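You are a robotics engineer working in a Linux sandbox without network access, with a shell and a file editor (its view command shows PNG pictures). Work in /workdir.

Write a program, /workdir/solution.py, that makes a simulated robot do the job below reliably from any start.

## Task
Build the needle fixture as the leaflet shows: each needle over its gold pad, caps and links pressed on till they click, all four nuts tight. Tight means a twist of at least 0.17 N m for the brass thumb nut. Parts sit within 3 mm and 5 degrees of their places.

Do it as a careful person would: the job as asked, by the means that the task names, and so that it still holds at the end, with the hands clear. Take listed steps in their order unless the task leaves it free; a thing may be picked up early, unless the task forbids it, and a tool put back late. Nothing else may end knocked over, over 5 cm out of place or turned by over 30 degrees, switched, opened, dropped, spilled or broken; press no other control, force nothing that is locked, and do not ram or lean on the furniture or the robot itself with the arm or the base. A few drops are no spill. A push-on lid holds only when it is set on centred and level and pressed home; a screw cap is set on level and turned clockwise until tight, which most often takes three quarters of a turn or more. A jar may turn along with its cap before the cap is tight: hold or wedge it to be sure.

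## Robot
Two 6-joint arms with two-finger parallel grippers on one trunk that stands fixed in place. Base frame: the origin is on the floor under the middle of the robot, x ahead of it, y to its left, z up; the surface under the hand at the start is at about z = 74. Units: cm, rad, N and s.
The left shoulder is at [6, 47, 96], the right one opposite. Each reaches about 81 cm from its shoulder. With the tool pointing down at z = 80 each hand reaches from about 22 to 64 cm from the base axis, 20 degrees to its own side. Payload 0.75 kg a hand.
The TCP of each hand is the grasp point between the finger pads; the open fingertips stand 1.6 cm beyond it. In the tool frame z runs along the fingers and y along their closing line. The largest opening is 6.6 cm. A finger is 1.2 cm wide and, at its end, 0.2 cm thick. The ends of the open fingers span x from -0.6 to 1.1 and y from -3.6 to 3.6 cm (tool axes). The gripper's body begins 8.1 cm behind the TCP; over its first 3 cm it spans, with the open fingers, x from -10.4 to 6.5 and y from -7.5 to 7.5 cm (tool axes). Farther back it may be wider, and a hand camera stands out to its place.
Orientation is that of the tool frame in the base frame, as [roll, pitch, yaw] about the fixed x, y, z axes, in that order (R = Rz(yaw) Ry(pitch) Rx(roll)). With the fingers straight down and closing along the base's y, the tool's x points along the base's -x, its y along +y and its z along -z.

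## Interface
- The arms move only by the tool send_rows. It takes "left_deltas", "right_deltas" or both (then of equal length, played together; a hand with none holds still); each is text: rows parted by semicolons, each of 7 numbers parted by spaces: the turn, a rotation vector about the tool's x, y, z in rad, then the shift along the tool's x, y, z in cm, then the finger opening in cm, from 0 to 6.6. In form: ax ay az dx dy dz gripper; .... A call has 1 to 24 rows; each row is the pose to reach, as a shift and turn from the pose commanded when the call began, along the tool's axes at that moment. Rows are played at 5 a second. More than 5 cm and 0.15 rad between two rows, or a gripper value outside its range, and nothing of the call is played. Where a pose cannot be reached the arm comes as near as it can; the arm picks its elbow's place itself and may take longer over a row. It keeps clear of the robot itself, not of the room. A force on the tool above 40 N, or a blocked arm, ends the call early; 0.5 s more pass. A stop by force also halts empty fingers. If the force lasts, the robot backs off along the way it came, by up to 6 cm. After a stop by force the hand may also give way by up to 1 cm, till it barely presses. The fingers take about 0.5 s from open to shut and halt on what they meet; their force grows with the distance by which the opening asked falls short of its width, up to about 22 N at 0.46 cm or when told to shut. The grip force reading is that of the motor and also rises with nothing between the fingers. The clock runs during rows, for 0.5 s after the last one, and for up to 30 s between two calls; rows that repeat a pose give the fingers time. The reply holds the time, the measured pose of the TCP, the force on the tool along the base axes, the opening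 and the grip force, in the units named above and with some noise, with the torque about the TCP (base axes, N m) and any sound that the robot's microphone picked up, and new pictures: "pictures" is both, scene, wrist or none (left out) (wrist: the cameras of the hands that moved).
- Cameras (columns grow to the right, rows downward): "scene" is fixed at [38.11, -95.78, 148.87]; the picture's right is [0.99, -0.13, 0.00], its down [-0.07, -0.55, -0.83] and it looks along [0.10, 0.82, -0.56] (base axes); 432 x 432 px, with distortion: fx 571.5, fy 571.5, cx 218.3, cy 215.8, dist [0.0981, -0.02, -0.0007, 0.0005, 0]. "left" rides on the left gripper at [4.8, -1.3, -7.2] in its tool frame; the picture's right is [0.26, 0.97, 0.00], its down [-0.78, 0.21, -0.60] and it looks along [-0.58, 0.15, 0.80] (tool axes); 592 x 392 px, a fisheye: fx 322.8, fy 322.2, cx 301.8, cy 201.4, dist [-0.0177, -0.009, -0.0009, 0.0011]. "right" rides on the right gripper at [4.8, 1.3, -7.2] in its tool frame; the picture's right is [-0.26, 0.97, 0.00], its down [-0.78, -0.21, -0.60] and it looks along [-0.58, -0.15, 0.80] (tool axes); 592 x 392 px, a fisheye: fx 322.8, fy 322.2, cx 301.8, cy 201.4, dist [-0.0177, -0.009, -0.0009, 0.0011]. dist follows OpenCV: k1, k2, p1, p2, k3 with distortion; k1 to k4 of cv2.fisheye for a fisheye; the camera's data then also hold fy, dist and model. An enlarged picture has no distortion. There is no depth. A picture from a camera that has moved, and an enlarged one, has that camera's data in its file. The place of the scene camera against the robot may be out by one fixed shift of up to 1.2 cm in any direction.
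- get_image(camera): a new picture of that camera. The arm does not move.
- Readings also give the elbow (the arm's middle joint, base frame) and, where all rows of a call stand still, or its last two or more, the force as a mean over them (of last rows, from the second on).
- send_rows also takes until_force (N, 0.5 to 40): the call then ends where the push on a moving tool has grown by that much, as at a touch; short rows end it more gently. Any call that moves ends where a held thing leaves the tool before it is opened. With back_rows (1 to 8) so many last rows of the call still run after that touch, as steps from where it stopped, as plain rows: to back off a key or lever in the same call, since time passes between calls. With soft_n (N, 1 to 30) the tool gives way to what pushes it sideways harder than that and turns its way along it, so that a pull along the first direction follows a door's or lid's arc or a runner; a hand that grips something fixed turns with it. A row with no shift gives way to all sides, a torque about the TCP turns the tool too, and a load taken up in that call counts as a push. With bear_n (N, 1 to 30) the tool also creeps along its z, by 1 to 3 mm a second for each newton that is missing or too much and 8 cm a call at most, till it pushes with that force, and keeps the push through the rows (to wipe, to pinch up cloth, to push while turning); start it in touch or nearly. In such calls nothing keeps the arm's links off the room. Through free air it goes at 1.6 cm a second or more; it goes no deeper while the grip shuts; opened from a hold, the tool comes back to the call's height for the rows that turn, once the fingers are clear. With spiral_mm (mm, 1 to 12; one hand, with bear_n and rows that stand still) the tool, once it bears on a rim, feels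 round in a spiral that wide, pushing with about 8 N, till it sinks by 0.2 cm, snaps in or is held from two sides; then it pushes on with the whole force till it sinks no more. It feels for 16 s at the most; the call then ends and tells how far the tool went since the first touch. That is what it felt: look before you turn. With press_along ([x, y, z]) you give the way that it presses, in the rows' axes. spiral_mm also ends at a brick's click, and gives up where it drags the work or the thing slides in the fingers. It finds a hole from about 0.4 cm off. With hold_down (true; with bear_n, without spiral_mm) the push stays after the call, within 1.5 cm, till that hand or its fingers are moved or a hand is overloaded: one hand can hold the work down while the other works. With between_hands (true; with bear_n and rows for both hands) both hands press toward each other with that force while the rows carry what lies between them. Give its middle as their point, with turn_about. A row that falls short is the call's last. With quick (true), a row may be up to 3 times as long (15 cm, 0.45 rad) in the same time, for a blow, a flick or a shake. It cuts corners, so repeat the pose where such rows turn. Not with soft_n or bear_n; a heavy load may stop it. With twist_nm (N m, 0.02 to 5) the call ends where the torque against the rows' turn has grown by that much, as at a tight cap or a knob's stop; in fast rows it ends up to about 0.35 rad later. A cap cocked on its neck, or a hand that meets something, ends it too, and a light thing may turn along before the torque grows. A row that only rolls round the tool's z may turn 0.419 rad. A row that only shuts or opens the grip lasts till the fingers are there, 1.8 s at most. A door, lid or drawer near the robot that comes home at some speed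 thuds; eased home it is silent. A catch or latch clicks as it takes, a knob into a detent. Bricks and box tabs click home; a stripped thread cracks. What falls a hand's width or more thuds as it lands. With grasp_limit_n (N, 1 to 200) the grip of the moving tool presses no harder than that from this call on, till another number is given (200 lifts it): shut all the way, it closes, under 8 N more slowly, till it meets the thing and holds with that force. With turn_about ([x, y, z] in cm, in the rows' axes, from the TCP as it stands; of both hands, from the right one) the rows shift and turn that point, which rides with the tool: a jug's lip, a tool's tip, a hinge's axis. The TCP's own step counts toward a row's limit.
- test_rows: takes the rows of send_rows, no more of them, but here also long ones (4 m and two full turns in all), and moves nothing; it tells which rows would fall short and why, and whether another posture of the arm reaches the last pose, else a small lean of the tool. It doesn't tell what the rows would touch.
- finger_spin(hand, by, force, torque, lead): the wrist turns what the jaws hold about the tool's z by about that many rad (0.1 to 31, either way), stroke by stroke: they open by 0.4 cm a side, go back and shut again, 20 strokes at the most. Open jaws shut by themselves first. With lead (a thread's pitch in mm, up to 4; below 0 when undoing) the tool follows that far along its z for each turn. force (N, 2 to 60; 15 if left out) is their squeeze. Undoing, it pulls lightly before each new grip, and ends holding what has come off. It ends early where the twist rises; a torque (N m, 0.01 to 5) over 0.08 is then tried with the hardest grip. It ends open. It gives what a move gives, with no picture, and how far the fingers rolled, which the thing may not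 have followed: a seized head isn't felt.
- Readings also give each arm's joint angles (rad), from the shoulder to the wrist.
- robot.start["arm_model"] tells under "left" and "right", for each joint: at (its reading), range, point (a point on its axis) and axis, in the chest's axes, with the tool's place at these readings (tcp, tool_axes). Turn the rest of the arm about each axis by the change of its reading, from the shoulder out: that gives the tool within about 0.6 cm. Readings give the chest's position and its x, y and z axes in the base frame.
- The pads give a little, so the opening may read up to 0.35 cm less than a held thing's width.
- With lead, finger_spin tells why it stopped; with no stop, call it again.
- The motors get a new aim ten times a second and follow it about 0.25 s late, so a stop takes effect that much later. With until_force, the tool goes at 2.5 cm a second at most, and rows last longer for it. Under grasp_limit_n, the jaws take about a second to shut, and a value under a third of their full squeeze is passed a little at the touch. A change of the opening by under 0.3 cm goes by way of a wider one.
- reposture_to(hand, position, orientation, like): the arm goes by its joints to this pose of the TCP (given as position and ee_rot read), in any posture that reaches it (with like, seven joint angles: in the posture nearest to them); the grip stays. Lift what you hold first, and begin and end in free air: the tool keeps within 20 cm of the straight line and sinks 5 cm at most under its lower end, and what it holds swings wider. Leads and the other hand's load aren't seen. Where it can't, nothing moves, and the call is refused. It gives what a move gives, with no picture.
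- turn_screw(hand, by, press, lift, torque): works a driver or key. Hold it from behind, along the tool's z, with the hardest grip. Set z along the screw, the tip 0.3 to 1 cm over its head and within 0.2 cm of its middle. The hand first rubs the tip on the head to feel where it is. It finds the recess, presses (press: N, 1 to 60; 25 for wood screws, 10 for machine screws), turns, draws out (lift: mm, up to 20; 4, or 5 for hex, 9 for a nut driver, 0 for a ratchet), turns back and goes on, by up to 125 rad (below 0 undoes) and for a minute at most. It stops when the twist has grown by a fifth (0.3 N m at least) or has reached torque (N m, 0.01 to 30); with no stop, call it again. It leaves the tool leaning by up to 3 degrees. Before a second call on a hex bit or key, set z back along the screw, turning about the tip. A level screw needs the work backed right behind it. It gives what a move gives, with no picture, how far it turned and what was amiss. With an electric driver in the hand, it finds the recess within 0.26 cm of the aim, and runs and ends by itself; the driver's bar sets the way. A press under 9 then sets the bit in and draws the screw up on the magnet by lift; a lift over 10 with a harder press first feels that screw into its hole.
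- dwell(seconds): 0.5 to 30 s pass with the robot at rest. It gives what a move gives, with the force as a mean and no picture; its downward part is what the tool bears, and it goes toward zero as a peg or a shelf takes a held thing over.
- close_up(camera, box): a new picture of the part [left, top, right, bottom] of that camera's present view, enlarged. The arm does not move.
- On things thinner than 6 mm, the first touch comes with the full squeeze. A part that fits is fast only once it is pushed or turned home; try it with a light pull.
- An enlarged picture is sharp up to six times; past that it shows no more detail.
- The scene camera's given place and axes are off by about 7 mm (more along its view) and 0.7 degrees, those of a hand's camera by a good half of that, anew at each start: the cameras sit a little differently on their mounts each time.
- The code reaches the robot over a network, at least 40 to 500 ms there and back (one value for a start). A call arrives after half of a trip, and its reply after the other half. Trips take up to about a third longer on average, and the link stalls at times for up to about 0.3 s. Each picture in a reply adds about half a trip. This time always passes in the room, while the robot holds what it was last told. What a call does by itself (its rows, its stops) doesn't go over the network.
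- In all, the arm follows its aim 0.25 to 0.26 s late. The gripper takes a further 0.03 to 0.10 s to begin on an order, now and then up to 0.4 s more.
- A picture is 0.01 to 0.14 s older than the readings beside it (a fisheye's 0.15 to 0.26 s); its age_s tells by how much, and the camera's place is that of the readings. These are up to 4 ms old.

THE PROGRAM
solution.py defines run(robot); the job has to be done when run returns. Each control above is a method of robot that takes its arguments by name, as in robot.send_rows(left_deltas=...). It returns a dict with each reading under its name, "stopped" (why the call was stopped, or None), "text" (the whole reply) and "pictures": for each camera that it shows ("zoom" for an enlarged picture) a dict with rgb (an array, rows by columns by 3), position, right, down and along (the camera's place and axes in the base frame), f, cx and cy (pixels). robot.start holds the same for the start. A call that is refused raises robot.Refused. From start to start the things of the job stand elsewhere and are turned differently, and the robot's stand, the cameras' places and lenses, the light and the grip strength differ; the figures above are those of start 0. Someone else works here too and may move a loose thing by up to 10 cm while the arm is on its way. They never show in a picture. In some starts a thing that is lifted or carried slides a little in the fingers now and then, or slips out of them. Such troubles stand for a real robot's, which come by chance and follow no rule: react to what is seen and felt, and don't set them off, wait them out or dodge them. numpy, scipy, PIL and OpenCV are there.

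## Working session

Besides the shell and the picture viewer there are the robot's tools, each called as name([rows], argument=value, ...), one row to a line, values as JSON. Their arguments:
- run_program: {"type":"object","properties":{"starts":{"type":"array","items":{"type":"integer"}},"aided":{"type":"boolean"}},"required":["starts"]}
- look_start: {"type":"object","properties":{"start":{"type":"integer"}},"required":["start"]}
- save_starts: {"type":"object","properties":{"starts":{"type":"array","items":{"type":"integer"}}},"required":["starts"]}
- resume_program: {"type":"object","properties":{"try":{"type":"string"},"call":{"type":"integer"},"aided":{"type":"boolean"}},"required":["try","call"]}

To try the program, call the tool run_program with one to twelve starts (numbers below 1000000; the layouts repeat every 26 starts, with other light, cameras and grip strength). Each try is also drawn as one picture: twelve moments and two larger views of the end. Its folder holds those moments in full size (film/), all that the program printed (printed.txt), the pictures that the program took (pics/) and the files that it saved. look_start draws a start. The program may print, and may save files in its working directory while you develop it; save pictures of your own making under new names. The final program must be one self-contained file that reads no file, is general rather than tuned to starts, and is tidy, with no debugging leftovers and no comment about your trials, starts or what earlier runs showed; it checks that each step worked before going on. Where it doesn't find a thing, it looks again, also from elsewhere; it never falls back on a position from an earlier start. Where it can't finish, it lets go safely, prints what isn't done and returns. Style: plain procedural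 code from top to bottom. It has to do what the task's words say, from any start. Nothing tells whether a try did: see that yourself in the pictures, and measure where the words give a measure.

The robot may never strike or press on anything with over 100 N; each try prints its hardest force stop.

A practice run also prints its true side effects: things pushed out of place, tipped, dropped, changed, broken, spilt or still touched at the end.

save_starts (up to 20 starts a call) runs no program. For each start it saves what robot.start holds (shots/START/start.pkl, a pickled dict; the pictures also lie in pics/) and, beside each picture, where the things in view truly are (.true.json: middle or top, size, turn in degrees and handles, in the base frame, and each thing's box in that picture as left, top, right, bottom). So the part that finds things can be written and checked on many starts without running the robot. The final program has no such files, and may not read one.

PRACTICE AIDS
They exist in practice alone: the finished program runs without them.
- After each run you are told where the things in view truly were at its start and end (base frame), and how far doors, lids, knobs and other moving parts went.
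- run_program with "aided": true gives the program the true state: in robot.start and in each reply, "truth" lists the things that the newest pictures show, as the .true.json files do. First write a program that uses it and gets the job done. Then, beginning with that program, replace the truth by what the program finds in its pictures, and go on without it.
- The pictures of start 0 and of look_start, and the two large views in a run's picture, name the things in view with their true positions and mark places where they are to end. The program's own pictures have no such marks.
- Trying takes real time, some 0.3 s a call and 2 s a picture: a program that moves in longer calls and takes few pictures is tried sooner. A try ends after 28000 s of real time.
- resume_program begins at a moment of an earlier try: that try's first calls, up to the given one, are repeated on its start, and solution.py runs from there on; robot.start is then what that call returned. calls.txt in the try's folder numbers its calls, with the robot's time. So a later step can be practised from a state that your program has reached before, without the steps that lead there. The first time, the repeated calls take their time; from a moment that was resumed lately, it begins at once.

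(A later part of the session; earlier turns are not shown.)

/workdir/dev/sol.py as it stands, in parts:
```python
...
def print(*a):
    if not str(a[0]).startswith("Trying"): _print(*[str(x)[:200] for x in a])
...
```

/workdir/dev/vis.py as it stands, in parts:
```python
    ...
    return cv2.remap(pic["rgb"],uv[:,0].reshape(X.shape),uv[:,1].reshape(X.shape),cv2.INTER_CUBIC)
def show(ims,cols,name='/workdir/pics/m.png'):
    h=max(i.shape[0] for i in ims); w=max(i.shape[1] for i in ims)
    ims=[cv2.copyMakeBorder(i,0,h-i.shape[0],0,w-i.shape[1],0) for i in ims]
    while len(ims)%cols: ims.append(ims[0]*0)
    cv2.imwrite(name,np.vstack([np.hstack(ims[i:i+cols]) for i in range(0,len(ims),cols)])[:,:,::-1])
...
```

run_program(starts=[105,107,109,111,113,115,117,119,121,123,125,128], aided=false)

```text
start 105: the program ran to its end; ended at 1905 s after 1046 calls; force stops 0; side effects: none; picture: runs/032_start105/film.png
truly, at the start (base frame, cm): fixture base middle [55.5, 8.5, 76.5], turned -90.0 degrees; board nest middle [40.9, 13.8, 74.6], turned -91.0 degrees; red test board middle [43.2, 0.3, 74.8], turned -86.0 degrees; steel pillar middle [60.7, -5.7, 75.2], turned 3.0 degrees; red needle arm middle [55.8, 26.0, 75.9], turned 3.0 degrees; steel pillar middle [45.5, -6.8, 75.2], turned 34.0 degrees; yellow needle arm middle [44.1, 35.6, 74.5], turned -81.0 degrees; steel pillar middle [60.3, -11.8, 75.2], turned 142.0 degrees; green needle arm middle [61.5, 27.6, 75.9], turned 0.0 degrees; steel pillar middle [39.7, -17.0, 75.2], turned 1.0 degrees; black needle arm middle [40.3, 16.9, 75.1], turned -54.0 degrees; white retaining cap middle [35.3, 1.1, 74.8], turned 21.0 degrees; white retaining cap middle [33.1, 35.4, 74.8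], turned 65.0 degrees; brass thumb nut middle [33.9, -4.9, 75.0], turned 155.0 degrees; brass thumb nut middle [65.2, -15.1, 75.0], turned -69.0 degrees; brass thumb nut middle [55.4, -6.4, 75.0], turned -82.0 degrees
truly, at the end (base frame, cm): fixture base middle [38.2, -9.5, 76.5], turned -99.0 degrees; board nest middle [35.3, -9.0, 75.7], turned -99.0 degrees; red test board middle [35.3, -9.0, 76.9], turned -99.0 degrees; steel pillar middle [43.6, -7.9, 76.3], turned 26.0 degrees; red needle arm middle [41.2, -4.6, 77.3], turned -67.0 degrees; steel pillar middle [44.5, -3.2, 76.3], turned 4.0 degrees; yellow needle arm middle [40.7, -8.0, 77.3], turned -87.0 degrees; steel pillar middle [42.2, -17.4, 76.3], turned -176.0 degrees; green needle arm middle [40.1, -11.6, 77.3], turned -111.0 degrees; steel pillar middle [43.0, -12.6, 76.3], turned -5.0 degrees; black needle arm middle [39.5, -15.0, 77.3], turned -132.0 degrees; white retaining cap middle [36.1, -3.5, 77.2], turned -125.0 degrees; white retaining cap middle [34.3, -14.5, 77.2], turned 131.0 degrees; brass thumb nut middle [42.9, -12.6, 79.4], turned 33.0 degrees; brass thumb nut middle [42.2, -17.4, 79.4], turned -4.0 degrees; brass thumb nut middle [43.7, -7.9, 79.4], turned -70.0 degrees
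Trying again: the fingers didn't get hold of the pillar
Trying again: the pillar doesn't lie as it did
The fixture is built.

start 107: the program ran to its end; ended at 2868 s after 1748 calls; force stops 1, the hardest at 40 N; side effects: none; picture: runs/032_start107/film.png
truly, at the start (base frame, cm): fixture base middle [55.5, -6.5, 76.5], turned -90.0 degrees; board nest middle [41.1, -0.6, 74.6], turned -90.0 degrees; red test board middle [41.9, -14.0, 74.8], turned -88.0 degrees; steel pillar middle [58.6, -20.7, 75.2], turned 168.0 degrees; red needle arm middle [59.2, 11.4, 75.9], turned 2.0 degrees; steel pillar middle [50.8, -33.3, 75.2], turned -39.0 degrees; yellow needle arm middle [30.8, 1.3, 74.5], turned -179.0 degrees; steel pillar middle [40.5, -21.5, 75.2], turned 65.0 degrees; green needle arm middle [47.4, 11.5, 75.6], turned -166.0 degrees; steel pillar middle [55.9, -24.6, 75.2], turned 159.0 degrees; black needle arm middle [39.2, 4.6, 74.9], turned 74.0 degrees; white retaining cap middle [33.7, -6.0, 74.8], turned 12.0 degrees; white retaining cap middle [35.4, -19.0, 74.8], turned -54.0 degrees; brass thumb nut middle [36.1, -29.4, 75.0], turned 51.0 degrees; brass thumb nut middle [48.8, -20.2, 75.0], turned 102.0 degrees; brass thumb nut middle [44.0, -28.8, 75.0], turned -155.0 degrees
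truly, at the end (base frame, cm): fixture base middle [43.7, -15.4, 76.5], turned -112.0 degrees; board nest middle [41.0, -14.3, 75.7], turned -112.0 degrees; red test board middle [41.0, -14.3, 76.9], turned -112.0 degrees; steel pillar middle [51.2, -10.7, 76.3], turned 74.0 degrees; red needle arm middle [59.2, 11.4, 75.9], turned 2.0 degrees; steel pillar middle [51.2, -10.7, 78.7], turned -118.0 degrees; yellow needle arm middle [30.8, 1.3, 74.5], turned -179.0 degrees; steel pillar middle [37.8, 0.4, 75.2], turned -49.0 degrees; green needle arm middle [47.4, 11.5, 75.6], turned -166.0 degrees; steel pillar middle [55.0, -17.0, 75.2], turned 112.0 degrees; black needle arm middle [42.0, 7.2, 75.1], turned -64.0 degrees; white retaining cap middle [38.9, -19.5, 77.2], turned -26.0 degrees; white retaining cap middle [43.0, -9.1, 77.2], turned -121.0 degrees; brass thumb nut middle [36.1, -29.4, 75.0], turned 51.0 degrees; brass thumb nut middle [53.5, -28.9, 75.0], turned 16.0 degrees; brass thumb nut middle [44.0, -28.8, 75.0], turned -155.0 degrees
Trying again: stopped in row 6 (right hand): the held thing left the tool; the commanded pose is now the measured one
Trying again: the pillar isn't in place
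Trying again: the pillar isn't in place
Trying again: the pillar won't go in
Trying again: the pillar won't go in
Trying again: the pillar won't go in
Trying again: the pillar won't go in
Trying again: the pillar won't go in
Trying again: the pillar won't go in
Trying again: the pillar won't go in
Trying again: the pillar won't go in
Trying again: the pillar won't go in
Trying again: the pillar won't go in
Trying again: the pillar won't go in
Trying again: the pillar won't go in
Trying again: the pillar won't go in
Trying again: the pillar won't go in
Trying again: stopped in row 7 (right hand): the force on the tool passed its limit at 40 N (the readings are from after the stop); the commanded pose is now the measured one
Trying again: the pillar won't go in
Trying again: the pillar won't go in
Trying again: the pillar won't go in
Trying again: the pillar won't go in
Trying again: the pillar won't go in
Trying again: the pillar won't go in
Not done: pillar, pillar, pillar, pillar, red arm, yellow arm, green arm, black arm, nut, nut, nut, nut

start 109: the program ran to its end; ended at 2145 s after 1038 calls; force stops 0; side effects: none; picture: runs/032_start109/film.png
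truly, at the start (base frame, cm): fixture base middle [55.5, -1.5, 76.5], turned -90.0 degrees; board nest middle [37.3, 5.7, 74.6], turned -92.0 degrees; red test board middle [38.2, -7.8, 74.8], turned -95.0 degrees; steel pillar middle [59.3, -17.5, 75.2], turned 12.0 degrees; red needle arm middle [43.6, 25.4, 74.5], turned 80.0 degrees; steel pillar middle [47.2, -17.4, 75.2], turned -87.0 degrees; yellow needle arm middle [47.6, 16.8, 75.9], turned 0.0 degrees; steel pillar middle [43.4, -23.3, 75.2], turned -162.0 degrees; green needle arm middle [62.2, 19.1, 75.9], turned -52.0 degrees; steel pillar middle [39.1, -22.5, 75.2], turned -25.0 degrees; black needle arm middle [55.3, 20.8, 75.9], turned -4.0 degrees; white retaining cap middle [52.9, -18.4, 74.8], turned 86.0 degrees; white retaining cap middle [33.7, -19.3, 74.8], turned 0.0 degrees; brass thumb nut middle [55.5, -23.5, 75.0], turned 95.0 degrees; brass thumb nut middle [67.4, -15.6, 75.0], turned 82.0 degrees; brass thumb nut middle [64.6, -20.5, 75.0], turned 72.0 degrees
truly, at the end (base frame, cm): fixture base middle [40.6, -13.3, 76.5], turned -118.0 degrees; board nest middle [38.0, -11.9, 75.7], turned -118.0 degrees; red test board middle [38.1, -11.8, 76.9], turned -118.0 degrees; steel pillar middle [41.8, -22.0, 76.3], turned 63.0 degrees; red needle arm middle [45.0, -9.6, 77.3], turned -85.0 degrees; steel pillar middle [44.1, -17.8, 76.3], turned -85.0 degrees; yellow needle arm middle [43.4, -12.8, 77.3], turned -106.0 degrees; steel pillar middle [46.4, -13.6, 76.3], turned -175.0 degrees; green needle arm middle [41.7, -15.8, 77.3], turned -130.0 degrees; steel pillar middle [48.6, -9.4, 76.3], turned 69.0 degrees; black needle arm middle [40.0, -18.9, 77.3], turned -151.0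 degrees; white retaining cap middle [40.6, -6.9, 77.2], turned 42.0 degrees; white retaining cap middle [35.3, -16.8, 77.2], turned 15.0 degrees; brass thumb nut middle [48.6, -9.4, 79.4], turned 136.0 degrees; brass thumb nut middle [41.8, -22.1, 79.4], turned 111.0 degrees; brass thumb nut middle [44.1, -17.9, 79.4], turned 113.0 degrees
Trying again: the fingers didn't get hold of the nest
Trying again: the nest doesn't lie as it did
The fixture is built.

start 111: the program ran to its end; ended at 2095 s after 1020 calls; force stops 0; side effects: none; picture: runs/032_start111/film.png
truly, at the start (base frame, cm): fixture base middle [55.5, -1.5, 76.5], turned -90.0 degrees; board nest middle [41.9, -1.2, 74.6], turned -92.0 degrees; red test board middle [39.8, -13.8, 74.8], turned 161.0 degrees; steel pillar middle [32.2, -19.7, 75.2], turned 161.0 degrees; red needle arm middle [64.6, 26.3, 74.5], turned -168.0 degrees; steel pillar middle [34.3, -2.7, 75.2], turned 156.0 degrees; yellow needle arm middle [48.2, 24.4, 74.5], turned -79.0 degrees; steel pillar middle [59.5, -22.3, 75.2], turned 77.0 degrees; green needle arm middle [46.5, 4.4, 74.6], turned 95.0 degrees; steel pillar middle [51.7, -23.5, 75.2], turned 172.0 degrees; black needle arm middle [52.2, 16.3, 75.9], turned 0.0 degrees; white retaining cap middle [35.0, 4.3, 74.8], turned 25.0 degrees; white retaining cap middle [37.5, -27.5, 74.8], turned -10.0 degrees; brass thumb nut middle [70.6, -23.2, 75.0], turned 35.0 degrees; brass thumb nut middle [65.2, -16.3, 75.0], turned -112.0 degrees; brass thumb nut middle [44.0, -28.6, 75.0], turned 45.0 degrees
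truly, at the end (base frame, cm): fixture base middle [41.5, -13.8, 76.5], turned -110.0 degrees; board nest middle [38.7, -12.8, 75.7], turned -110.0 degrees; red test board middle [38.8, -12.7, 76.9], turned -110.0 degrees; steel pillar middle [45.6, -17.8, 76.3], turned 84.0 degrees; red needle arm middle [45.4, -9.6, 77.3], turned -78.0 degrees; steel pillar middle [48.8, -8.8, 76.3], turned -163.0 degrees; yellow needle arm middle [44.2, -12.9, 77.3], turned -98.0 degrees; steel pillar middle [43.9, -22.3, 76.3], turned -119.0 degrees; green needle arm middle [42.9, -16.2, 77.3], turned -121.0 degrees; steel pillar middle [47.2, -13.3, 76.3], turned -165.0 degrees; black needle arm middle [41.7, -19.5, 77.3], turned -143.0 degrees; white retaining cap middle [36.7, -18.0, 77.2], turned -56.0 degrees; white retaining cap middle [40.6, -7.5, 77.2], turned 14.0 degrees; brass thumb nut middle [43.9, -22.4, 79.4], turned -11.0 degrees; brass thumb nut middle [45.5, -17.8, 79.4], turned -69.0 degrees; brass thumb nut middle [47.2, -13.3, 79.4], turned 52.0 degrees
Trying again: the fingers didn't get hold of the pillar
Trying again: the pillar doesn't lie as it did
Trying again: stopped in row 9 (right hand): the held thing left the tool; the commanded pose is now the measured one
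The fixture is built.

start 113: the program ran to its end; ended at 2758 s after 1870 calls; force stops 0; side effects: nj nut0 on the floor; picture: runs/032_start113/film.png
truly, at the start (base frame, cm): fixture base middle [55.5, 8.5, 76.5], turned -90.0 degrees; board nest middle [39.5, 15.7, 74.6], turned -97.0 degrees; red test board middle [42.9, 1.9, 74.8], turned -95.0 degrees; steel pillar middle [59.6, -10.8, 75.2], turned -71.0 degrees; red needle arm middle [52.9, 34.2, 74.5], turned -83.0 degrees; steel pillar middle [31.3, 12.9, 75.2], turned 99.0 degrees; yellow needle arm middle [64.9, 34.4, 74.5], turned 2.0 degrees; steel pillar middle [44.8, -7.0, 75.2], turned 12.0 degrees; green needle arm middle [58.7, 22.9, 75.2], turned 131.0 degrees; steel pillar middle [65.0, -4.4, 75.2], turned -87.0 degrees; black needle arm middle [52.2, 26.3, 75.9], turned 0.0 degrees; white retaining cap middle [32.5, 20.9, 74.8], turned 2.0 degrees; white retaining cap middle [34.3, -5.9, 74.8], turned -162.0 degrees; brass thumb nut middle [54.0, -8.1, 75.0], turned -163.0 degrees; brass thumb nut middle [36.6, -12.2, 75.0], turned -19.0 degrees; brass thumb nut middle [40.5, -16.8, 75.0], turned 3.0 degrees
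truly, at the end (base frame, cm): fixture base middle [38.2, -9.3, 76.5], turned -100.0 degrees; board nest middle [35.3, -8.7, 75.7], turned -100.0 degrees; red test board middle [35.3, -8.7, 76.9], turned -100.0 degrees; steel pillar middle [43.7, -7.9, 76.3], turned 55.0 degrees; red needle arm middle [41.3, -4.5, 77.3], turned -68.0 degrees; steel pillar middle [42.9, -12.5, 76.3], turned 147.0 degrees; yellow needle arm middle [40.7, -7.9, 77.3], turned -88.0 degrees; steel pillar middle [44.7, -3.1, 76.3], turned -112.0 degrees; green needle arm middle [40.1, -11.4, 77.3], turned -112.0 degrees; steel pillar middle [42.1, -17.3, 76.3], turned 116.0 degrees; black needle arm middle [39.4, -14.8, 77.3], turned -133.0 degrees; white retaining cap middle [34.2, -14.2, 77.2], turned 174.0 degrees; white retaining cap middle [36.3, -3.2, 77.2], turned 32.0 degrees; brass thumb nut middle [33.9, -52.3, 1.2], turned 124.0 degrees; brass thumb nut middle [43.7, -7.8, 79.4], turned -38.0 degrees; brass thumb nut middle [44.6, -3.1, 79.4], turned 101.0 degrees
Trying again: the fingers didn't get hold of the cap
Trying again: the cap doesn't lie as it did
Trying again: stopped in row 11 (right hand): the held thing left the tool; the commanded pose is now the measured one
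Trying again: the nut doesn't lie as it did
Trying again: the nut doesn't lie as it did
Trying again: the nut doesn't lie as it did
Stopped: no nut is to be found
Not done: nut

start 115: the program ran to its end; ended at 1883 s after 996 calls; force stops 0; side effects: none; picture: runs/032_start115/film.png
truly, at the start (base frame, cm): fixture base middle [55.5, 3.5, 76.5], turned -90.0 degrees; board nest middle [41.5, 8.7, 74.6], turned -87.0 degrees; red test board middle [41.7, -4.0, 74.8], turned -87.0 degrees; steel pillar middle [55.6, -19.7, 75.2], turned 10.0 degrees; red needle arm middle [48.5, 20.7, 75.9], turned -26.0 degrees; steel pillar middle [32.6, -12.6, 75.2], turned 136.0 degrees; yellow needle arm middle [43.3, 30.2, 74.5], turned -82.0 degrees; steel pillar middle [47.1, -20.3, 75.2], turned 72.0 degrees; green needle arm middle [62.8, 19.3, 75.9], turned -28.0 degrees; steel pillar middle [66.2, -11.0, 75.2], turned -12.0 degrees; black needle arm middle [35.3, 8.1, 74.5], turned -165.0 degrees; white retaining cap middle [37.6, -19.1, 74.8], turned -72.0 degrees; white retaining cap middle [30.6, 7.4, 74.8], turned 84.0 degrees; brass thumb nut middle [33.8, -6.9, 75.0], turned -179.0 degrees; brass thumb nut middle [48.0, -14.7, 75.0], turned -74.0 degrees; brass thumb nut middle [60.9, -11.3, 75.0], turned -160.0 degrees
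truly, at the end (base frame, cm): fixture base middle [39.1, -12.8, 76.5], turned -110.0 degrees; board nest middle [36.3, -11.8, 75.7], turned -110.0 degrees; red test board middle [36.3, -11.8, 76.9], turned -110.0 degrees; steel pillar middle [43.1, -16.9, 76.3], turned -55.0 degrees; red needle arm middle [42.9, -8.6, 77.3], turned -77.0 degrees; steel pillar middle [44.8, -12.3, 76.3], turned 136.0 degrees; yellow needle arm middle [41.8, -11.9, 77.3], turned -98.0 degrees; steel pillar middle [46.4, -7.9, 76.3], turned 107.0 degrees; green needle arm middle [40.6, -15.2, 77.3], turned -122.0 degrees; steel pillar middle [41.5, -21.4, 76.3], turned -50.0 degrees; black needle arm middle [39.3, -18.5, 77.3], turned -143.0 degrees; white retaining cap middle [38.2, -6.5, 77.2], turned 163.0 degrees; white retaining cap middle [34.3, -17.1, 77.2], turned 169.0 degrees; brass thumb nut middle [46.4, -7.9, 79.4], turned 147.0 degrees; brass thumb nut middle [44.8, -12.4, 79.4], turned 133.0 degrees; brass thumb nut middle [41.5, -21.4, 79.4], turned -104.0 degrees
Trying again: the green arm won't go in
The fixture is built.

start 117: the program ran to its end; ended at 1676 s after 933 calls; force stops 0; side effects: none; picture: runs/032_start117/film.png
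truly, at the start (base frame, cm): fixture base middle [55.5, 8.5, 76.5], turned -90.0 degrees; board nest middle [41.5, 13.7, 74.6], turned -87.0 degrees; red test board middle [35.3, -1.0, 74.8], turned -14.0 degrees; steel pillar middle [59.6, -13.3, 75.2], turned 126.0 degrees; red needle arm middle [48.5, 31.9, 75.9], turned -176.0 degrees; steel pillar middle [53.5, -7.1, 75.2], turned -77.0 degrees; yellow needle arm middle [41.2, 18.8, 75.1], turned 115.0 degrees; steel pillar middle [57.5, -9.2, 75.2], turned -64.0 degrees; green needle arm middle [57.7, 28.3, 75.8], turned -127.0 degrees; steel pillar middle [42.4, -2.4, 75.2], turned -88.0 degrees; black needle arm middle [71.9, 36.0, 74.5], turned 173.0 degrees; white retaining cap middle [33.1, 11.3, 74.8], turned -68.0 degrees; white retaining cap middle [33.8, -17.2, 74.8], turned -179.0 degrees; brass thumb nut middle [43.7, -11.5, 75.0], turned 157.0 degrees; brass thumb nut middle [49.3, -11.4, 75.0], turned 176.0 degrees; brass thumb nut middle [33.2, -7.4, 75.0], turned 98.0 degrees
truly, at the end (base frame, cm): fixture base middle [38.6, -9.7, 76.5], turned -100.0 degrees; board nest middle [35.7, -9.1, 75.7], turned 80.0 degrees; red test board middle [35.8, -9.1, 76.9], turned -100.0 degrees; steel pillar middle [42.5, -17.7, 76.3], turned -16.0 degrees; red needle arm middle [41.7, -4.9, 77.3], turned -67.0 degrees; steel pillar middle [44.2, -8.2, 76.3], turned -75.0 degrees; yellow needle arm middle [41.1, -8.3, 77.3], turned -88.0 degrees; steel pillar middle [43.3, -12.9, 76.3], turned 80.0 degrees; green needle arm middle [40.5, -11.8, 77.3], turned -112.0 degrees; steel pillar middle [45.0, -3.5, 76.3], turned 115.0 degrees; black needle arm middle [39.8, -15.2, 77.3], turned -132.0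 degrees; white retaining cap middle [34.7, -14.7, 77.2], turned -64.0 degrees; white retaining cap middle [36.6, -3.6, 77.2], turned 66.0 degrees; brass thumb nut middle [45.0, -3.5, 79.4], turned -148.0 degrees; brass thumb nut middle [44.1, -8.2, 79.4], turned -137.0 degrees; brass thumb nut middle [43.3, -13.0, 79.4], turned 93.0 degrees
The fixture is built.

start 119: the program ran to its end; ended at 2440 s after 1261 calls; force stops 0; side effects: none; picture: runs/032_start119/film.png
truly, at the start (base frame, cm): fixture base middle [55.5, -1.5, 76.5], turned -90.0 degrees; board nest middle [41.5, 3.7, 74.6], turned -87.0 degrees; red test board middle [41.1, -9.9, 74.8], turned -102.0 degrees; steel pillar middle [57.6, -15.8, 75.2], turned -36.0 degrees; red needle arm middle [56.8, 16.3, 75.9], turned 0.0 degrees; steel pillar middle [32.6, -19.2, 75.2], turned 92.0 degrees; yellow needle arm middle [62.8, 27.7, 74.5], turned 112.0 degrees; steel pillar middle [49.8, -18.0, 75.2], turned -167.0 degrees; green needle arm middle [49.8, 17.5, 75.0], turned 94.0 degrees; steel pillar middle [53.7, -17.0, 75.2], turned 139.0 degrees; black needle arm middle [41.8, 5.6, 75.1], turned -142.0 degrees; white retaining cap middle [33.4, 9.5, 74.8], turned -102.0 degrees; white retaining cap middle [32.8, -0.7, 74.8], turned -27.0 degrees; brass thumb nut middle [65.6, -19.3, 75.0], turned -158.0 degrees; brass thumb nut middle [39.0, -24.1, 75.0], turned 74.0 degrees; brass thumb nut middle [33.3, -28.9, 75.0], turned -77.0 degrees
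truly, at the end (base frame, cm): fixture base middle [42.9, -16.0, 76.5], turned -101.0 degrees; board nest middle [40.0, -15.4, 75.7], turned -101.0 degrees; red test board middle [40.1, -15.4, 76.9], turned -101.0 degrees; steel pillar middle [47.6, -19.4, 76.3], turned -165.0 degrees; red needle arm middle [46.1, -11.3, 77.3], turned -68.0 degrees; steel pillar middle [49.4, -10.0, 76.3], turned -8.0 degrees; yellow needle arm middle [45.3, -14.7, 77.3], turned -89.0 degrees; steel pillar middle [48.4, -14.7, 76.3], turned 54.0 degrees; green needle arm middle [44.8, -18.2, 77.3], turned -113.0 degrees; steel pillar middle [46.6, -24.1, 76.3], turned 42.0 degrees; black needle arm middle [44.0, -21.6, 77.3], turned -134.0 degrees; white retaining cap middle [38.9, -21.0, 77.2], turned 54.0 degrees; white retaining cap middle [41.0, -10.0, 77.2], turned -68.0 degrees; brass thumb nut middle [46.6, -24.1, 79.4], turned -52.0 degrees; brass thumb nut middle [49.4, -10.0, 79.4], turned 139.0 degrees; brass thumb nut middle [47.6, -19.4, 79.4], turned -40.0 degrees
Trying again: the fingers didn't get hold of the nut
Trying again: the nut doesn't lie as it did
Trying again: the pillar won't go in
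Trying again: the pillar won't go in
Trying again: the pillar won't go in
Trying again: the pillar isn't in place
Trying again: the fingers didn't get hold of the pillar
Trying again: the fingers didn't get hold of the pillar
Trying again: the fingers didn't get hold of the green arm
Trying again: the fingers didn't get hold of the green arm
Trying again: the fingers didn't get hold of the green arm
Trying again: the fingers didn't get hold of the green arm
Trying again: stopped in row 19 (right hand): the held thing left the tool; the commanded pose is now the measured one
The fixture is built.

start 121: the program ran to its end; ended at 1668 s after 909 calls; force stops 0; side effects: none; picture: runs/032_start121/film.png
truly, at the start (base frame, cm): fixture base middle [50.5, -16.5, 76.5], turned -90.0 degrees; board nest middle [32.7, -38.2, 74.6], turned -142.0 degrees; red test board middle [32.3, -25.2, 74.8], turned -95.0 degrees; steel pillar middle [61.2, -11.1, 75.2], turned 3.0 degrees; red needle arm middle [55.0, 7.8, 74.5], turned -85.0 degrees; steel pillar middle [46.8, -40.7, 75.2], turned -167.0 degrees; yellow needle arm middle [37.9, -11.1, 74.5], turned -78.0 degrees; steel pillar middle [28.8, -10.2, 75.2], turned -93.0 degrees; green needle arm middle [55.8, 0.6, 75.9], turned -1.0 degrees; steel pillar middle [55.3, -29.6, 75.2], turned -99.0 degrees; black needle arm middle [48.8, -0.7, 75.1], turned 172.0 degrees; white retaining cap middle [47.3, -33.4, 74.8], turned -19.0 degrees; white retaining cap middle [33.5, -5.6, 74.8], turned -83.0 degrees; brass thumb nut middle [30.1, -14.7, 75.0], turned -169.0 degrees; brass thumb nut middle [36.2, -16.1, 75.0], turned 134.0 degrees; brass thumb nut middle [55.2, -38.5, 75.0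], turned 80.0 degrees
truly, at the end (base frame, cm): fixture base middle [45.9, -19.7, 76.5], turned -103.0 degrees; board nest middle [43.0, -19.0, 75.7], turned -102.0 degrees; red test board middle [43.1, -19.0, 76.9], turned -102.0 degrees; steel pillar middle [49.5, -27.9, 76.3], turned 167.0 degrees; red needle arm middle [49.2, -15.0, 77.3], turned -71.0 degrees; steel pillar middle [51.6, -18.5, 76.3], turned 146.0 degrees; yellow needle arm middle [48.5, -18.5, 77.3], turned -91.0 degrees; steel pillar middle [50.5, -23.2, 76.3], turned -135.0 degrees; green needle arm middle [47.7, -21.9, 77.3], turned -114.0 degrees; steel pillar middle [52.6, -13.8, 76.3], turned -81.0 degrees; black needle arm middle [46.9, -25.3, 77.3], turned -135.0 degrees; white retaining cap middle [41.8, -24.5, 77.2], turned -62.0 degrees; white retaining cap middle [44.2, -13.6, 77.2], turned -125.0 degrees; brass thumb nut middle [51.5, -18.5, 79.4], turned 24.0 degrees; brass thumb nut middle [52.6, -13.8, 79.4], turned -164.0 degrees; brass thumb nut middle [50.5, -23.2, 79.4], turned 51.0 degrees
Trying again: something lies where the red link was to go
Trying again: the fingers didn't get hold of the black arm
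The fixture is built.

start 123: the program ran to its end; ended at 1880 s after 923 calls; force stops 1, the hardest at 40 N; side effects: none; picture: runs/032_start123/film.png
truly, at the start (base frame, cm): fixture base middle [55.5, -1.5, 76.5], turned -90.0 degrees; board nest middle [41.5, 3.7, 74.6], turned -87.0 degrees; red test board middle [41.7, -8.9, 74.8], turned -88.0 degrees; steel pillar middle [33.1, -23.2, 75.2], turned 133.0 degrees; red needle arm middle [59.8, 15.9, 75.8], turned -124.0 degrees; steel pillar middle [61.6, -21.3, 75.2], turned 122.0 degrees; yellow needle arm middle [37.9, 5.0, 75.1], turned -16.0 degrees; steel pillar middle [58.0, -14.8, 75.2], turned -58.0 degrees; green needle arm middle [73.3, 24.7, 74.5], turned -108.0 degrees; steel pillar middle [62.2, -15.7, 75.2], turned -172.0 degrees; black needle arm middle [52.2, 16.3, 75.9], turned 0.0 degrees; white retaining cap middle [40.9, -20.6, 74.8], turned 109.0 degrees; white retaining cap middle [32.9, -2.1, 74.8], turned -98.0 degrees; brass thumb nut middle [34.7, -15.4, 75.0], turned 73.0 degrees; brass thumb nut middle [48.2, -17.8, 75.0], turned -123.0 degrees; brass thumb nut middle [41.1, -27.8, 75.0], turned -64.0 degrees
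truly, at the end (base frame, cm): fixture base middle [41.3, -13.6, 76.5], turned -117.0 degrees; board nest middle [38.7, -12.3, 75.7], turned -117.0 degrees; red test board middle [38.8, -12.3, 76.9], turned -117.0 degrees; steel pillar middle [47.1, -13.8, 76.3], turned 1.0 degrees; red needle arm middle [45.6, -9.9, 77.3], turned -84.0 degrees; steel pillar middle [44.9, -18.1, 76.3], turned 129.0 degrees; yellow needle arm middle [44.1, -13.0, 77.3], turned -105.0 degrees; steel pillar middle [49.3, -9.5, 76.3], turned -27.0 degrees; green needle arm middle [42.5, -16.2, 77.3], turned -128.0 degrees; steel pillar middle [42.8, -22.3, 76.3], turned 9.0 degrees; black needle arm middle [40.9, -19.3, 77.3], turned -149.0 degrees; white retaining cap middle [36.1, -17.3, 77.2], turned -67.0 degrees; brass thumb nut middle [47.1, -13.8, 79.4], turned 49.0 degrees; brass thumb nut middle [42.7, -22.4, 79.4], turned 39.0 degrees; brass thumb nut middle [44.9, -18.1, 79.4], turned -49.0 degrees; brass thumb nut middle [49.2, -9.6, 79.4], turned 74.0 degrees
Trying again: the fingers didn't get hold of the nest
Trying again: the nest doesn't lie as it did
Trying again: stopped in row 19 (right hand): the force on the tool passed its limit at 40 N (the readings are from after the stop); the commanded pose is now the measured one
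The fixture is built.

start 125: the program ran to its end; ended at 1697 s after 879 calls; force stops 0; side effects: none; picture: runs/032_start125/film.png
truly, at the start (base frame, cm): fixture base middle [55.5, -1.5, 76.5], turned -90.0 degrees; board nest middle [38.4, 4.0, 74.6], turned -88.0 degrees; red test board middle [40.8, -16.3, 74.8], turned 83.0 degrees; steel pillar middle [66.7, -7.5, 75.2], turned -153.0 degrees; red needle arm middle [56.8, 16.3, 75.9], turned 0.0 degrees; steel pillar middle [59.3, -18.7, 75.2], turned -124.0 degrees; yellow needle arm middle [51.0, 15.0, 75.9], turned 143.0 degrees; steel pillar middle [39.2, -29.6, 75.2], turned 42.0 degrees; green needle arm middle [60.3, 26.0, 74.5], turned 173.0 degrees; steel pillar middle [43.9, -24.0, 75.2], turned -55.0 degrees; black needle arm middle [29.9, 5.4, 74.3], turned 10.0 degrees; white retaining cap middle [30.5, 3.4, 74.8], turned 160.0 degrees; white retaining cap middle [43.7, -6.9, 74.8], turned 127.0 degrees; brass thumb nut middle [33.3, -14.4, 75.0], turned 171.0 degrees; brass thumb nut middle [48.5, -20.4, 75.0], turned 174.0 degrees; brass thumb nut middle [35.5, -7.9, 75.0], turned 36.0 degrees
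truly, at the end (base frame, cm): fixture base middle [40.4, -13.1, 76.5], turned -114.0 degrees; board nest middle [37.7, -11.9, 75.7], turned -114.0 degrees; red test board middle [37.8, -11.9, 76.9], turned -114.0 degrees; steel pillar middle [42.2, -21.8, 76.3], turned 22.0 degrees; red needle arm middle [44.6, -9.2, 77.3], turned -82.0 degrees; steel pillar middle [44.2, -17.4, 76.3], turned 180.0 degrees; yellow needle arm middle [43.1, -12.4, 77.3], turned -102.0 degrees; steel pillar middle [46.1, -13.0, 76.3], turned -74.0 degrees; green needle arm middle [41.7, -15.6, 77.3], turned -126.0 degrees; steel pillar middle [48.1, -8.7, 76.3], turned -43.0 degrees; black needle arm middle [40.2, -18.8, 77.3], turned -146.0 degrees; white retaining cap middle [35.4, -17.0, 77.2], turned 47.0 degrees; white retaining cap middle [40.0, -6.8, 77.2], turned 14.0 degrees; brass thumb nut middle [48.1, -8.7, 79.4], turned 162.0 degrees; brass thumb nut middle [46.1, -13.1, 79.4], turned -169.0 degrees; brass thumb nut middle [42.2, -21.8, 79.4], turned 37.0 degrees
Trying again: the fingers didn't get hold of the pillar
Trying again: the pillar doesn't lie as it did
The fixture is built.

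start 128: the program ran to its end; ended at 2795 s after 1468 calls; force stops 1, the hardest at 40 N; side effects: none; picture: runs/032_start128/film.png
truly, at the start (base frame, cm): fixture base middle [60.5, 3.5, 76.5], turned -90.0 degrees; board nest middle [47.6, 10.4, 74.6], turned -86.0 degrees; red test board middle [46.4, -6.8, 74.8], turned -115.0 degrees; steel pillar middle [44.7, -14.4, 75.2], turned 49.0 degrees; red needle arm middle [49.4, 7.9, 75.0], turned 6.0 degrees; steel pillar middle [36.7, 2.1, 75.2], turned -153.0 degrees; yellow needle arm middle [55.9, 25.8, 75.9], turned -4.0 degrees; steel pillar middle [35.9, -1.7, 75.2], turned -47.0 degrees; green needle arm middle [42.6, 14.4, 74.9], turned 90.0 degrees; steel pillar middle [56.2, -17.3, 75.2], turned -123.0 degrees; black needle arm middle [69.5, 27.4, 76.1], turned -159.0 degrees; white retaining cap middle [39.3, 8.6, 74.8], turned -154.0 degrees; white retaining cap middle [38.1, -14.2, 74.8], turned 177.0 degrees; brass thumb nut middle [55.8, -11.0, 75.0], turned -140.0 degrees; brass thumb nut middle [66.0, -13.4, 75.0], turned 65.0 degrees; brass thumb nut middle [48.2, -22.8, 75.0], turned -178.0 degrees
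truly, at the end (base frame, cm): fixture base middle [43.2, -14.0, 76.5], turned -98.0 degrees; board nest middle [40.3, -13.6, 75.7], turned 82.0 degrees; red test board middle [40.3, -13.6, 76.9], turned -98.0 degrees; steel pillar middle [47.4, -21.8, 76.3], turned 10.0 degrees; red needle arm middle [46.1, -9.1, 77.3], turned -66.0 degrees; steel pillar middle [48.6, -12.3, 76.3], turned 49.0 degrees; yellow needle arm middle [45.7, -12.5, 77.3], turned -86.0 degrees; steel pillar middle [49.4, -7.5, 76.3], turned 80.0 degrees; green needle arm middle [45.1, -16.0, 77.3], turned -109.0 degrees; steel pillar middle [48.0, -17.0, 76.3], turned -153.0 degrees; black needle arm middle [44.6, -19.5, 77.3], turned -129.0 degrees; white retaining cap middle [39.5, -19.1, 77.2], turned -133.0 degrees; white retaining cap middle [41.0, -8.0, 77.2], turned 79.0 degrees; brass thumb nut middle [49.3, -7.5, 79.4], turned -72.0 degrees; brass thumb nut middle [48.0, -17.1, 79.4], turned 106.0 degrees; brass thumb nut middle [46.4, -29.5, 75.2], turned 82.0 degrees
Trying again: no room to set the nest down
Trying again: stopped in row 9 (right hand): the held thing left the tool; the commanded pose is now the measured one
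Trying again: stopped in row 15 (right hand): the held thing left the tool; the commanded pose is now the measured one
Trying again: the fingers didn't get hold of the nut
Trying again: the fingers didn't get hold of the nut
Trying again: the nut doesn't lie as it did
Trying again: the nut doesn't lie as it did
Trying again: the fingers didn't get hold of the nut
Trying again: the fingers didn't get hold of the nut
Trying again: the nut doesn't lie as it did
Trying again: the nut doesn't lie as it did
Trying again: the fingers didn't get hold of the nut
Trying again: stopped in row 10 (right hand): the force on the tool passed its limit at 40 N (the readings are from after the stop); the commanded pose is now the measured one
Trying again: the nut doesn't lie as it did
Trying again: the nut doesn't lie as it did
Trying again: the nut isn't in place
Trying again: the fingers didn't get hold of the nut
Trying again: the fingers didn't get hold of the nut
Not done: nut (in place, but not felt to be fast), nut
```

```bash
cd /workdir/runs; for s in 107 113 128; do echo == $s; ls 032_start$s; ls 032_start$s/pics | wc -l; ls 032_start$s/pics | head -8 | tr '\n' ' '; grep -n -i -E "left the tool|limit|thud" 032_start$s/calls.txt | cut -c1-220; done; sed -n 1,5p 032_start107/calls.txt | cut -c1-250; cat ../src/57_stock.py | grep -v '#D$'
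```

```text
== 107
calls.txt
film
film.png
pics
printed.txt
solution.py
754
000_left.json 000_left.png 000_right.json 000_right.png 000_scene.json 000_scene.png 003_scene.json 003_scene.png == 113
calls.txt
film
film.png
pics
printed.txt
solution.py
1394
000_left.json 000_left.png 000_right.json 000_right.png 000_scene.json 000_scene.png 003_scene.json 003_scene.png == 128
calls.txt
film
film.png
pics
printed.txt
solution.py
646
000_left.json 000_left.png 000_right.json 000_right.png 000_scene.json 000_scene.png 003_scene.json 003_scene.png 1 1.9 s reposture_to
2 3.8 s reposture_to
3 4.0 s get_image
4 7.2 s send_rows
5 7.3 s get_image


# ---------------------------------------------------------------- the loose parts

def place_of(part):
    return apply(part["pose"], middle_of(SHAPES[part["kind"]]))


def box_round(centre, radius):
    return np.asarray(centre) + radius * np.r_[np.eye(3), -np.eye(3)]


def look_at(robot, arm, part, extra):
    return look(robot, arm, box_round(place_of(part), radius_of(SHAPES[part["kind"]]) + extra))


def over_plate(plate, points, extra=0.0):
    return (np.abs(apply(inv(plate), points)[..., :2]) < PLATE_HALF + extra).all(axis=-1)


def others_than(bench, part):
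    return [other for other in bench["parts"] if other is not part]


def count_of(bench, kind):
    return sum(part["kind"] == kind for part in bench["parts"] + bench["fitted"])


def lacking(bench, kind):
    return count_of(bench, kind) < SHAPES[kind]["count"]


def rivals(bench, kind, pose):
    """The known parts that fill the room of one at pose, or are where an arm's ring would be; some lie on others."""
    core, found = apply(pose, core_of(SHAPES[kind])), []
    for part in bench["parts"] + [dict(part, pose=bench["plate"] @ part["goal"]) for part in bench["fitted"]]:
        other, T = part["kind"], part["pose"]
        if ("arm" in kind and other in WIDE) or ("arm" in other and kind in WIDE) or (kind, other) == ("board", "nest"):
            continue
        if (("arm" in kind and np.linalg.norm((T - pose)[:2, 3]) < 1.2)
                or (cKDTree(apply(T, body_of(SHAPES[other]))).query(core)[0] < 0.4).mean() > 0.4):
            found.append(part)
    return found


def taken(bench, kind, pose, merit=1.0):
    """Whether the room at pose is taken; a doubtful part yields to a clearly better find of another kind."""
    return any(part["kind"] == kind or part.get("merit", 1.0) > min(SURE, merit - 0.12)
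               for part in rivals(bench, kind, pose))


def add_part(bench, find):
    for part in rivals(bench, find["kind"], find["pose"]):
        lose(bench, part)
    bench["parts"].append(find)


def views_of(views, centre, radius):
    """The views that show most of a ball, the nearest to straight above it first."""
    def fault(view):
        way = view["frame"][:3, 3] - centre
        return 3 * (1 - shown(view, project(view, box_round(centre, radius))).mean()) - way[2] / np.linalg.norm(way)
    return [view for view in sorted(views, key=fault) if fault(view) < 0.2]


def hemmed_in(bench, kind, pose):
    """The doubt about a part with no bare table round it; only the needle arms have a rack to lie on."""
    if "arm" in kind:
        return 0.0
    around = circle(0, 0, 0, radius_of(SHAPES[kind]) + 1.0)[:, :3] + apply(pose, middle_of(SHAPES[kind]))
    return 0.6 * max(0.0, 0.45 - (bench["free"][cells_of(around)] | over_plate(bench["plate"], around)).mean())


def examine(bench, views, kind, guess, rolls):
    """A part fitted to the views near guess, with its merit and that of the view in which it shows least."""
    if "arm" in kind:
        pose = make_out_arm(views, kind, guess, rolls)
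        merits = [merit_of([view], kind, pose) for view in views]
        doubt = 0.08 * (len(views) == 1)
    else:
        depth = 0.8 if over_plate(bench["plate"], apply(guess, middle_of(SHAPES[kind]))) else 0.05
        groups = [views] if depth > 0.5 else [[view] for view in views]
        poses = [make_out(group, kind, [guess], 0.3, depth, depth / 10) for group in groups]
        merits = [merit_of(group, kind, pose) for group, pose in zip(groups, poses)]
        pose = poses[np.argmax(merits)]
        doubt = hemmed_in(bench, kind, pose)
    merit = 0.68 * max(merits) + 0.32 * min(merits) - doubt
    return {"kind": kind, "pose": pose, "merit": merit, "weakest": min(merits)}


def examine_askew(bench, views, kind, guess):
    """The same for a part that is propped on something at a slant."""
    pose = make_out_askew(views, kind, guess)
    merits = [merit_of([view], kind, pose) for view in views]
    merit = np.mean(merits) - hemmed_in(bench, kind, pose) - 0.04
    return {"kind": kind, "pose": pose, "merit": merit, "weakest": min(merits)}


def odds(bench, find):
    """A find's merit, with more if it lies where the table was bare and less if that place has come to nothing."""
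    core = apply(find["pose"], core_of(SHAPES[find["kind"]]))
    bare = (bench["free"][cells_of(core)] & ~over_plate(bench["plate"], core)).mean()
    near = max(1.5, radius_of(SHAPES[find["kind"]]))
    tries = sum(np.linalg.norm(place_of(find) - place) < near for kind, place in bench["tried"] if kind == find["kind"])
    drab = SHAPES[find["kind"]]["colour"] in ("black", "steel", "white")
    return find["merit"] + (0.08 if drab else 0.15) * bare - 0.05 * tries


def inspect(robot, bench, part):
    """The part as two close views show it, in whichever way it rests."""
    kind, centre = part["kind"], place_of(part)
    arm, views = call_on(robot, bench, nearest_arm(bench, centre)), []
    for lean, roll in ((0.0, 0.3), (0.35, -0.35), (0.2, 0.0)):
        if len(views) < 2 and view_from(robot, arm, centre, 23, 0.3, lean, 0.0, roll):
            views.append(look_at(robot, arm, part, 2.0))
    if not views:
        return part
    finds = [examine(bench, views, kind, part["pose"], 4)]
    if finds[0]["merit"] < SURE and "arm" not in kind:
        for rest in SHAPES[kind]["rests"]:
            spots = sorted(spot(views[0], SHAPES[kind], rest, centre, 1.5), key=lambda item: -item[0])
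            finds += [examine(bench, views, kind, pose, 4) for _, pose in spots[:1]]
        best = max(finds, key=lambda find: find["merit"])
        if FAINT - 0.1 < best["merit"] < SURE and len(views) == 2:
            finds.append(examine_askew(bench, views, kind, best["pose"]))
    return max(finds, key=lambda find: find["merit"])


def candidates(bench, views, kind, rest, anywhere):
    """The best places for a part that rests so, each fitted to its view and to one more."""
    shape, finds, tried = SHAPES[kind], [], []
    spots = [(score - hemmed_in(bench, kind, pose), pose, view) for view in views
             for score, pose in spot(view, shape, rest, view["target"], 11)]
    for score, pose, view in sorted(spots, key=lambda item: -item[0]):
        centre = apply(pose, middle_of(shape))
        enough = sum(find["merit"] > SURE + 0.1 for find in finds) >= shape["count"]
        if enough or score < 0.4 or len(tried) >= shape["count"] + (11 if anywhere else 4):
            break
        if (all(np.linalg.norm((centre - other)[:2]) > 0.3 * radius_of(shape) + 0.7 for other in tried)
                and (anywhere or not over_plate(bench["plate"], centre, -1.0)) and not taken(bench, kind, pose)):
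            tried.append(centre)
            second = views_of([other for other in views if other is not view], centre, 0.8 * radius_of(shape))[:1]
            finds.append(examine(bench, [view] + second, kind, pose, 1 if lean_of(pose) < 1 else 2))
    return finds


def take_stock(robot, bench, views, kind, anywhere):
    """Adds the parts of a kind that the views show, the likeliest rest first; gives what stays in doubt."""
    finds, doubts = [], []
    for rest in SHAPES[kind]["rests"] + [None]:
        if rest and lacking(bench, kind):
            finds = sorted(finds + candidates(bench, views, kind, rest, anywhere), key=lambda find: -odds(bench, find))
        least = FAINT if rest is None else LIKELY if "arm" in kind else SURE
        while finds and odds(bench, finds[0]) > least and lacking(bench, kind) and len(doubts) < 5:
            find = closer = finds.pop(0)
            if taken(bench, kind, find["pose"]):
                continue
            if find["merit"] < SURE or "arm" in kind:
                closer = inspect(robot, bench, find)
            if odds(bench, closer) > FOUND and not taken(bench, kind, closer["pose"], closer["merit"]):
                add_part(bench, closer)
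            else:
                doubts.append(dict(closer if closer["merit"] > find["merit"] - 0.1 else find,
                                   merit=(find["merit"] + closer["merit"]) / 2))
    return doubts


def survey(robot, bench, targets, kinds, turn=0.0, anywhere=False):
    """Maps the table round each target and looks there for what is lacking of these kinds; gives the doubts."""
    views = []
    for target in targets:
        arm = call_on(robot, bench, nearest_arm(bench, target))
        view = look_down(robot, arm, target, turn)
        if view is not None:
            note_table(bench, view, arm["table"])
            note_heights(bench, look(robot, arm), arm["table"])
            views.append(view)
    doubts = [find for kind in kinds for find in take_stock(robot, bench, views, kind, anywhere)]
    note_clutter(bench)
    return doubts


def search(robot, bench, kind, needed=False):
    """Looks for a part where it was last seen, round there and everywhere; if it is needed, a faint one will do."""
    everywhere = apply(bench["first plate"], np.c_[SURVEY, np.zeros(len(SURVEY))])
    rounds = [(everywhere, 0.4, LIKELY)] + [(everywhere + [4, -5, 0], -0.4, FAINT)] * needed
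    if kind in bench["last seen"]:
        last = bench["last seen"][kind]
        rounds = [(last + [[0, -4, 0], [0, 4, 0]], 0.0, FOUND),
                  (last + [[8, 8, 0], [8, -8, 0], [-8, -8, 0], [-8, 8, 0]], 0.5, FOUND)] + rounds
    known, doubts = count_of(bench, kind), []
    for targets, turn, least in rounds:
        if count_of(bench, kind) > known or not lacking(bench, kind):
            break
        doubts += survey(robot, bench, targets, [kind], turn, True)
        doubts = [find for find in doubts if not taken(bench, kind, find["pose"], find["merit"])]
        best = max(doubts, key=lambda find: odds(bench, find), default=None)
        if count_of(bench, kind) == known and best and odds(bench, best) > least:
            add_part(bench, best)
            bench["tried"].append((kind, place_of(best)))
    return count_of(bench, kind) > known


def lose(bench, part):
    """Strikes off a part that isn't where it was thought to be, so that it is looked for next."""
    bench["parts"] = others_than(bench, part)
    bench["last seen"][part["kind"]] = place_of(part)
    bench["lost"].append(part["kind"])


def lying_on(bench, part):
    """A part that lies on this one, or None."""
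    mine = heights(shapes_of([part]))
    for other in others_than(bench, part):
        if "arm" in other["kind"] and place_of(other)[2] > place_of(part)[2]:
            if ((heights(shapes_of([other])) > 0) & (mine > 0)).sum() > 3:
                return other
    return None
```

View /workdir/runs/032_start128/film.png

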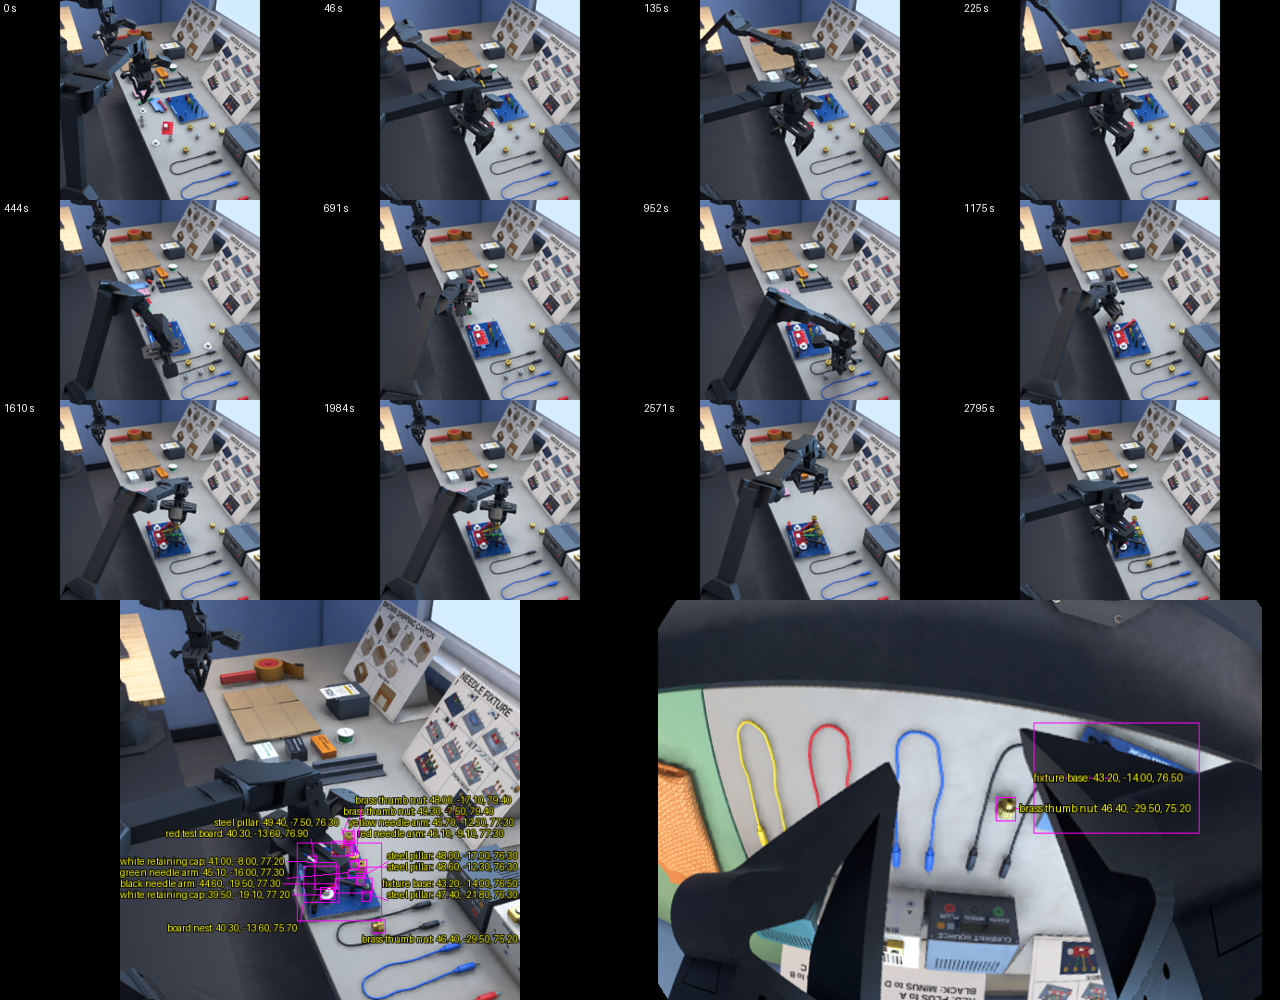

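```bash
cd /workdir/dev; cat > c2.py <<'EOF'
import sys,glob,os,cv2,json,numpy as np
run,a,b=sys.argv[1],int(sys.argv[2]),int(sys.argv[3]); out=sys.argv[4]; S=int(sys.argv[5]) if len(sys.argv)>5 else 160
fs=sorted(glob.glob('/workdir/runs/%s/pics/*.png'%run.replace('/','_start')),key=lambda f:int(os.path.basename(f).split('_')[0]))
ims=[]
for f in fs:
    n=int(os.path.basename(f).split('_')[0])
    if a<=n<=b and 'zoom' in f:
        im=cv2.imread(f); h,w=im.shape[:2]; s=S/max(h,w); im=cv2.resize(im,(int(w*s),int(h*s)),interpolation=cv2.INTER_AREA)
        c=np.zeros((S,S,3),np.uint8); c[:im.shape[0],:im.shape[1]]=im
        cv2.putText(c,str(n),(2,12),0,0.45,(0,0,0),3); cv2.putText(c,str(n),(2,12),0,0.45,(0,255,255),1); ims.append(c)
W=1600//S
while len(ims)%W: ims.append(np.zeros((S,S,3),np.uint8))
cv2.imwrite('/workdir/pics/'+out,np.vstack([np.hstack(ims[i:i+W]) for i in range(0,len(ims),W)])); print(len(ims))
EOF
ls ../runs/032_start107/pics | sed -n 200,206p; python3 c2.py 032/107 430 720 a.png; python3 c2.py 032/128 980 1468 b.png;  python3 c2.py 032/113 780 1000 c.png; sed -n 500,506p ../runs/032_start107/calls.txt
```

```text
1249_zoom.png
124_zoom.json
124_zoom.png
1255_zoom.json
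1255_zoom.png
1260_zoom.json
1260_zoom.png
70
90
30
500 853.6 s send_rows
501 856.7 s send_rows
502 856.9 s close_up
503 858.4 s send_rows
504 859.6 s send_rows
505 861.0 s send_rows
506 862.2 s send_rows
```

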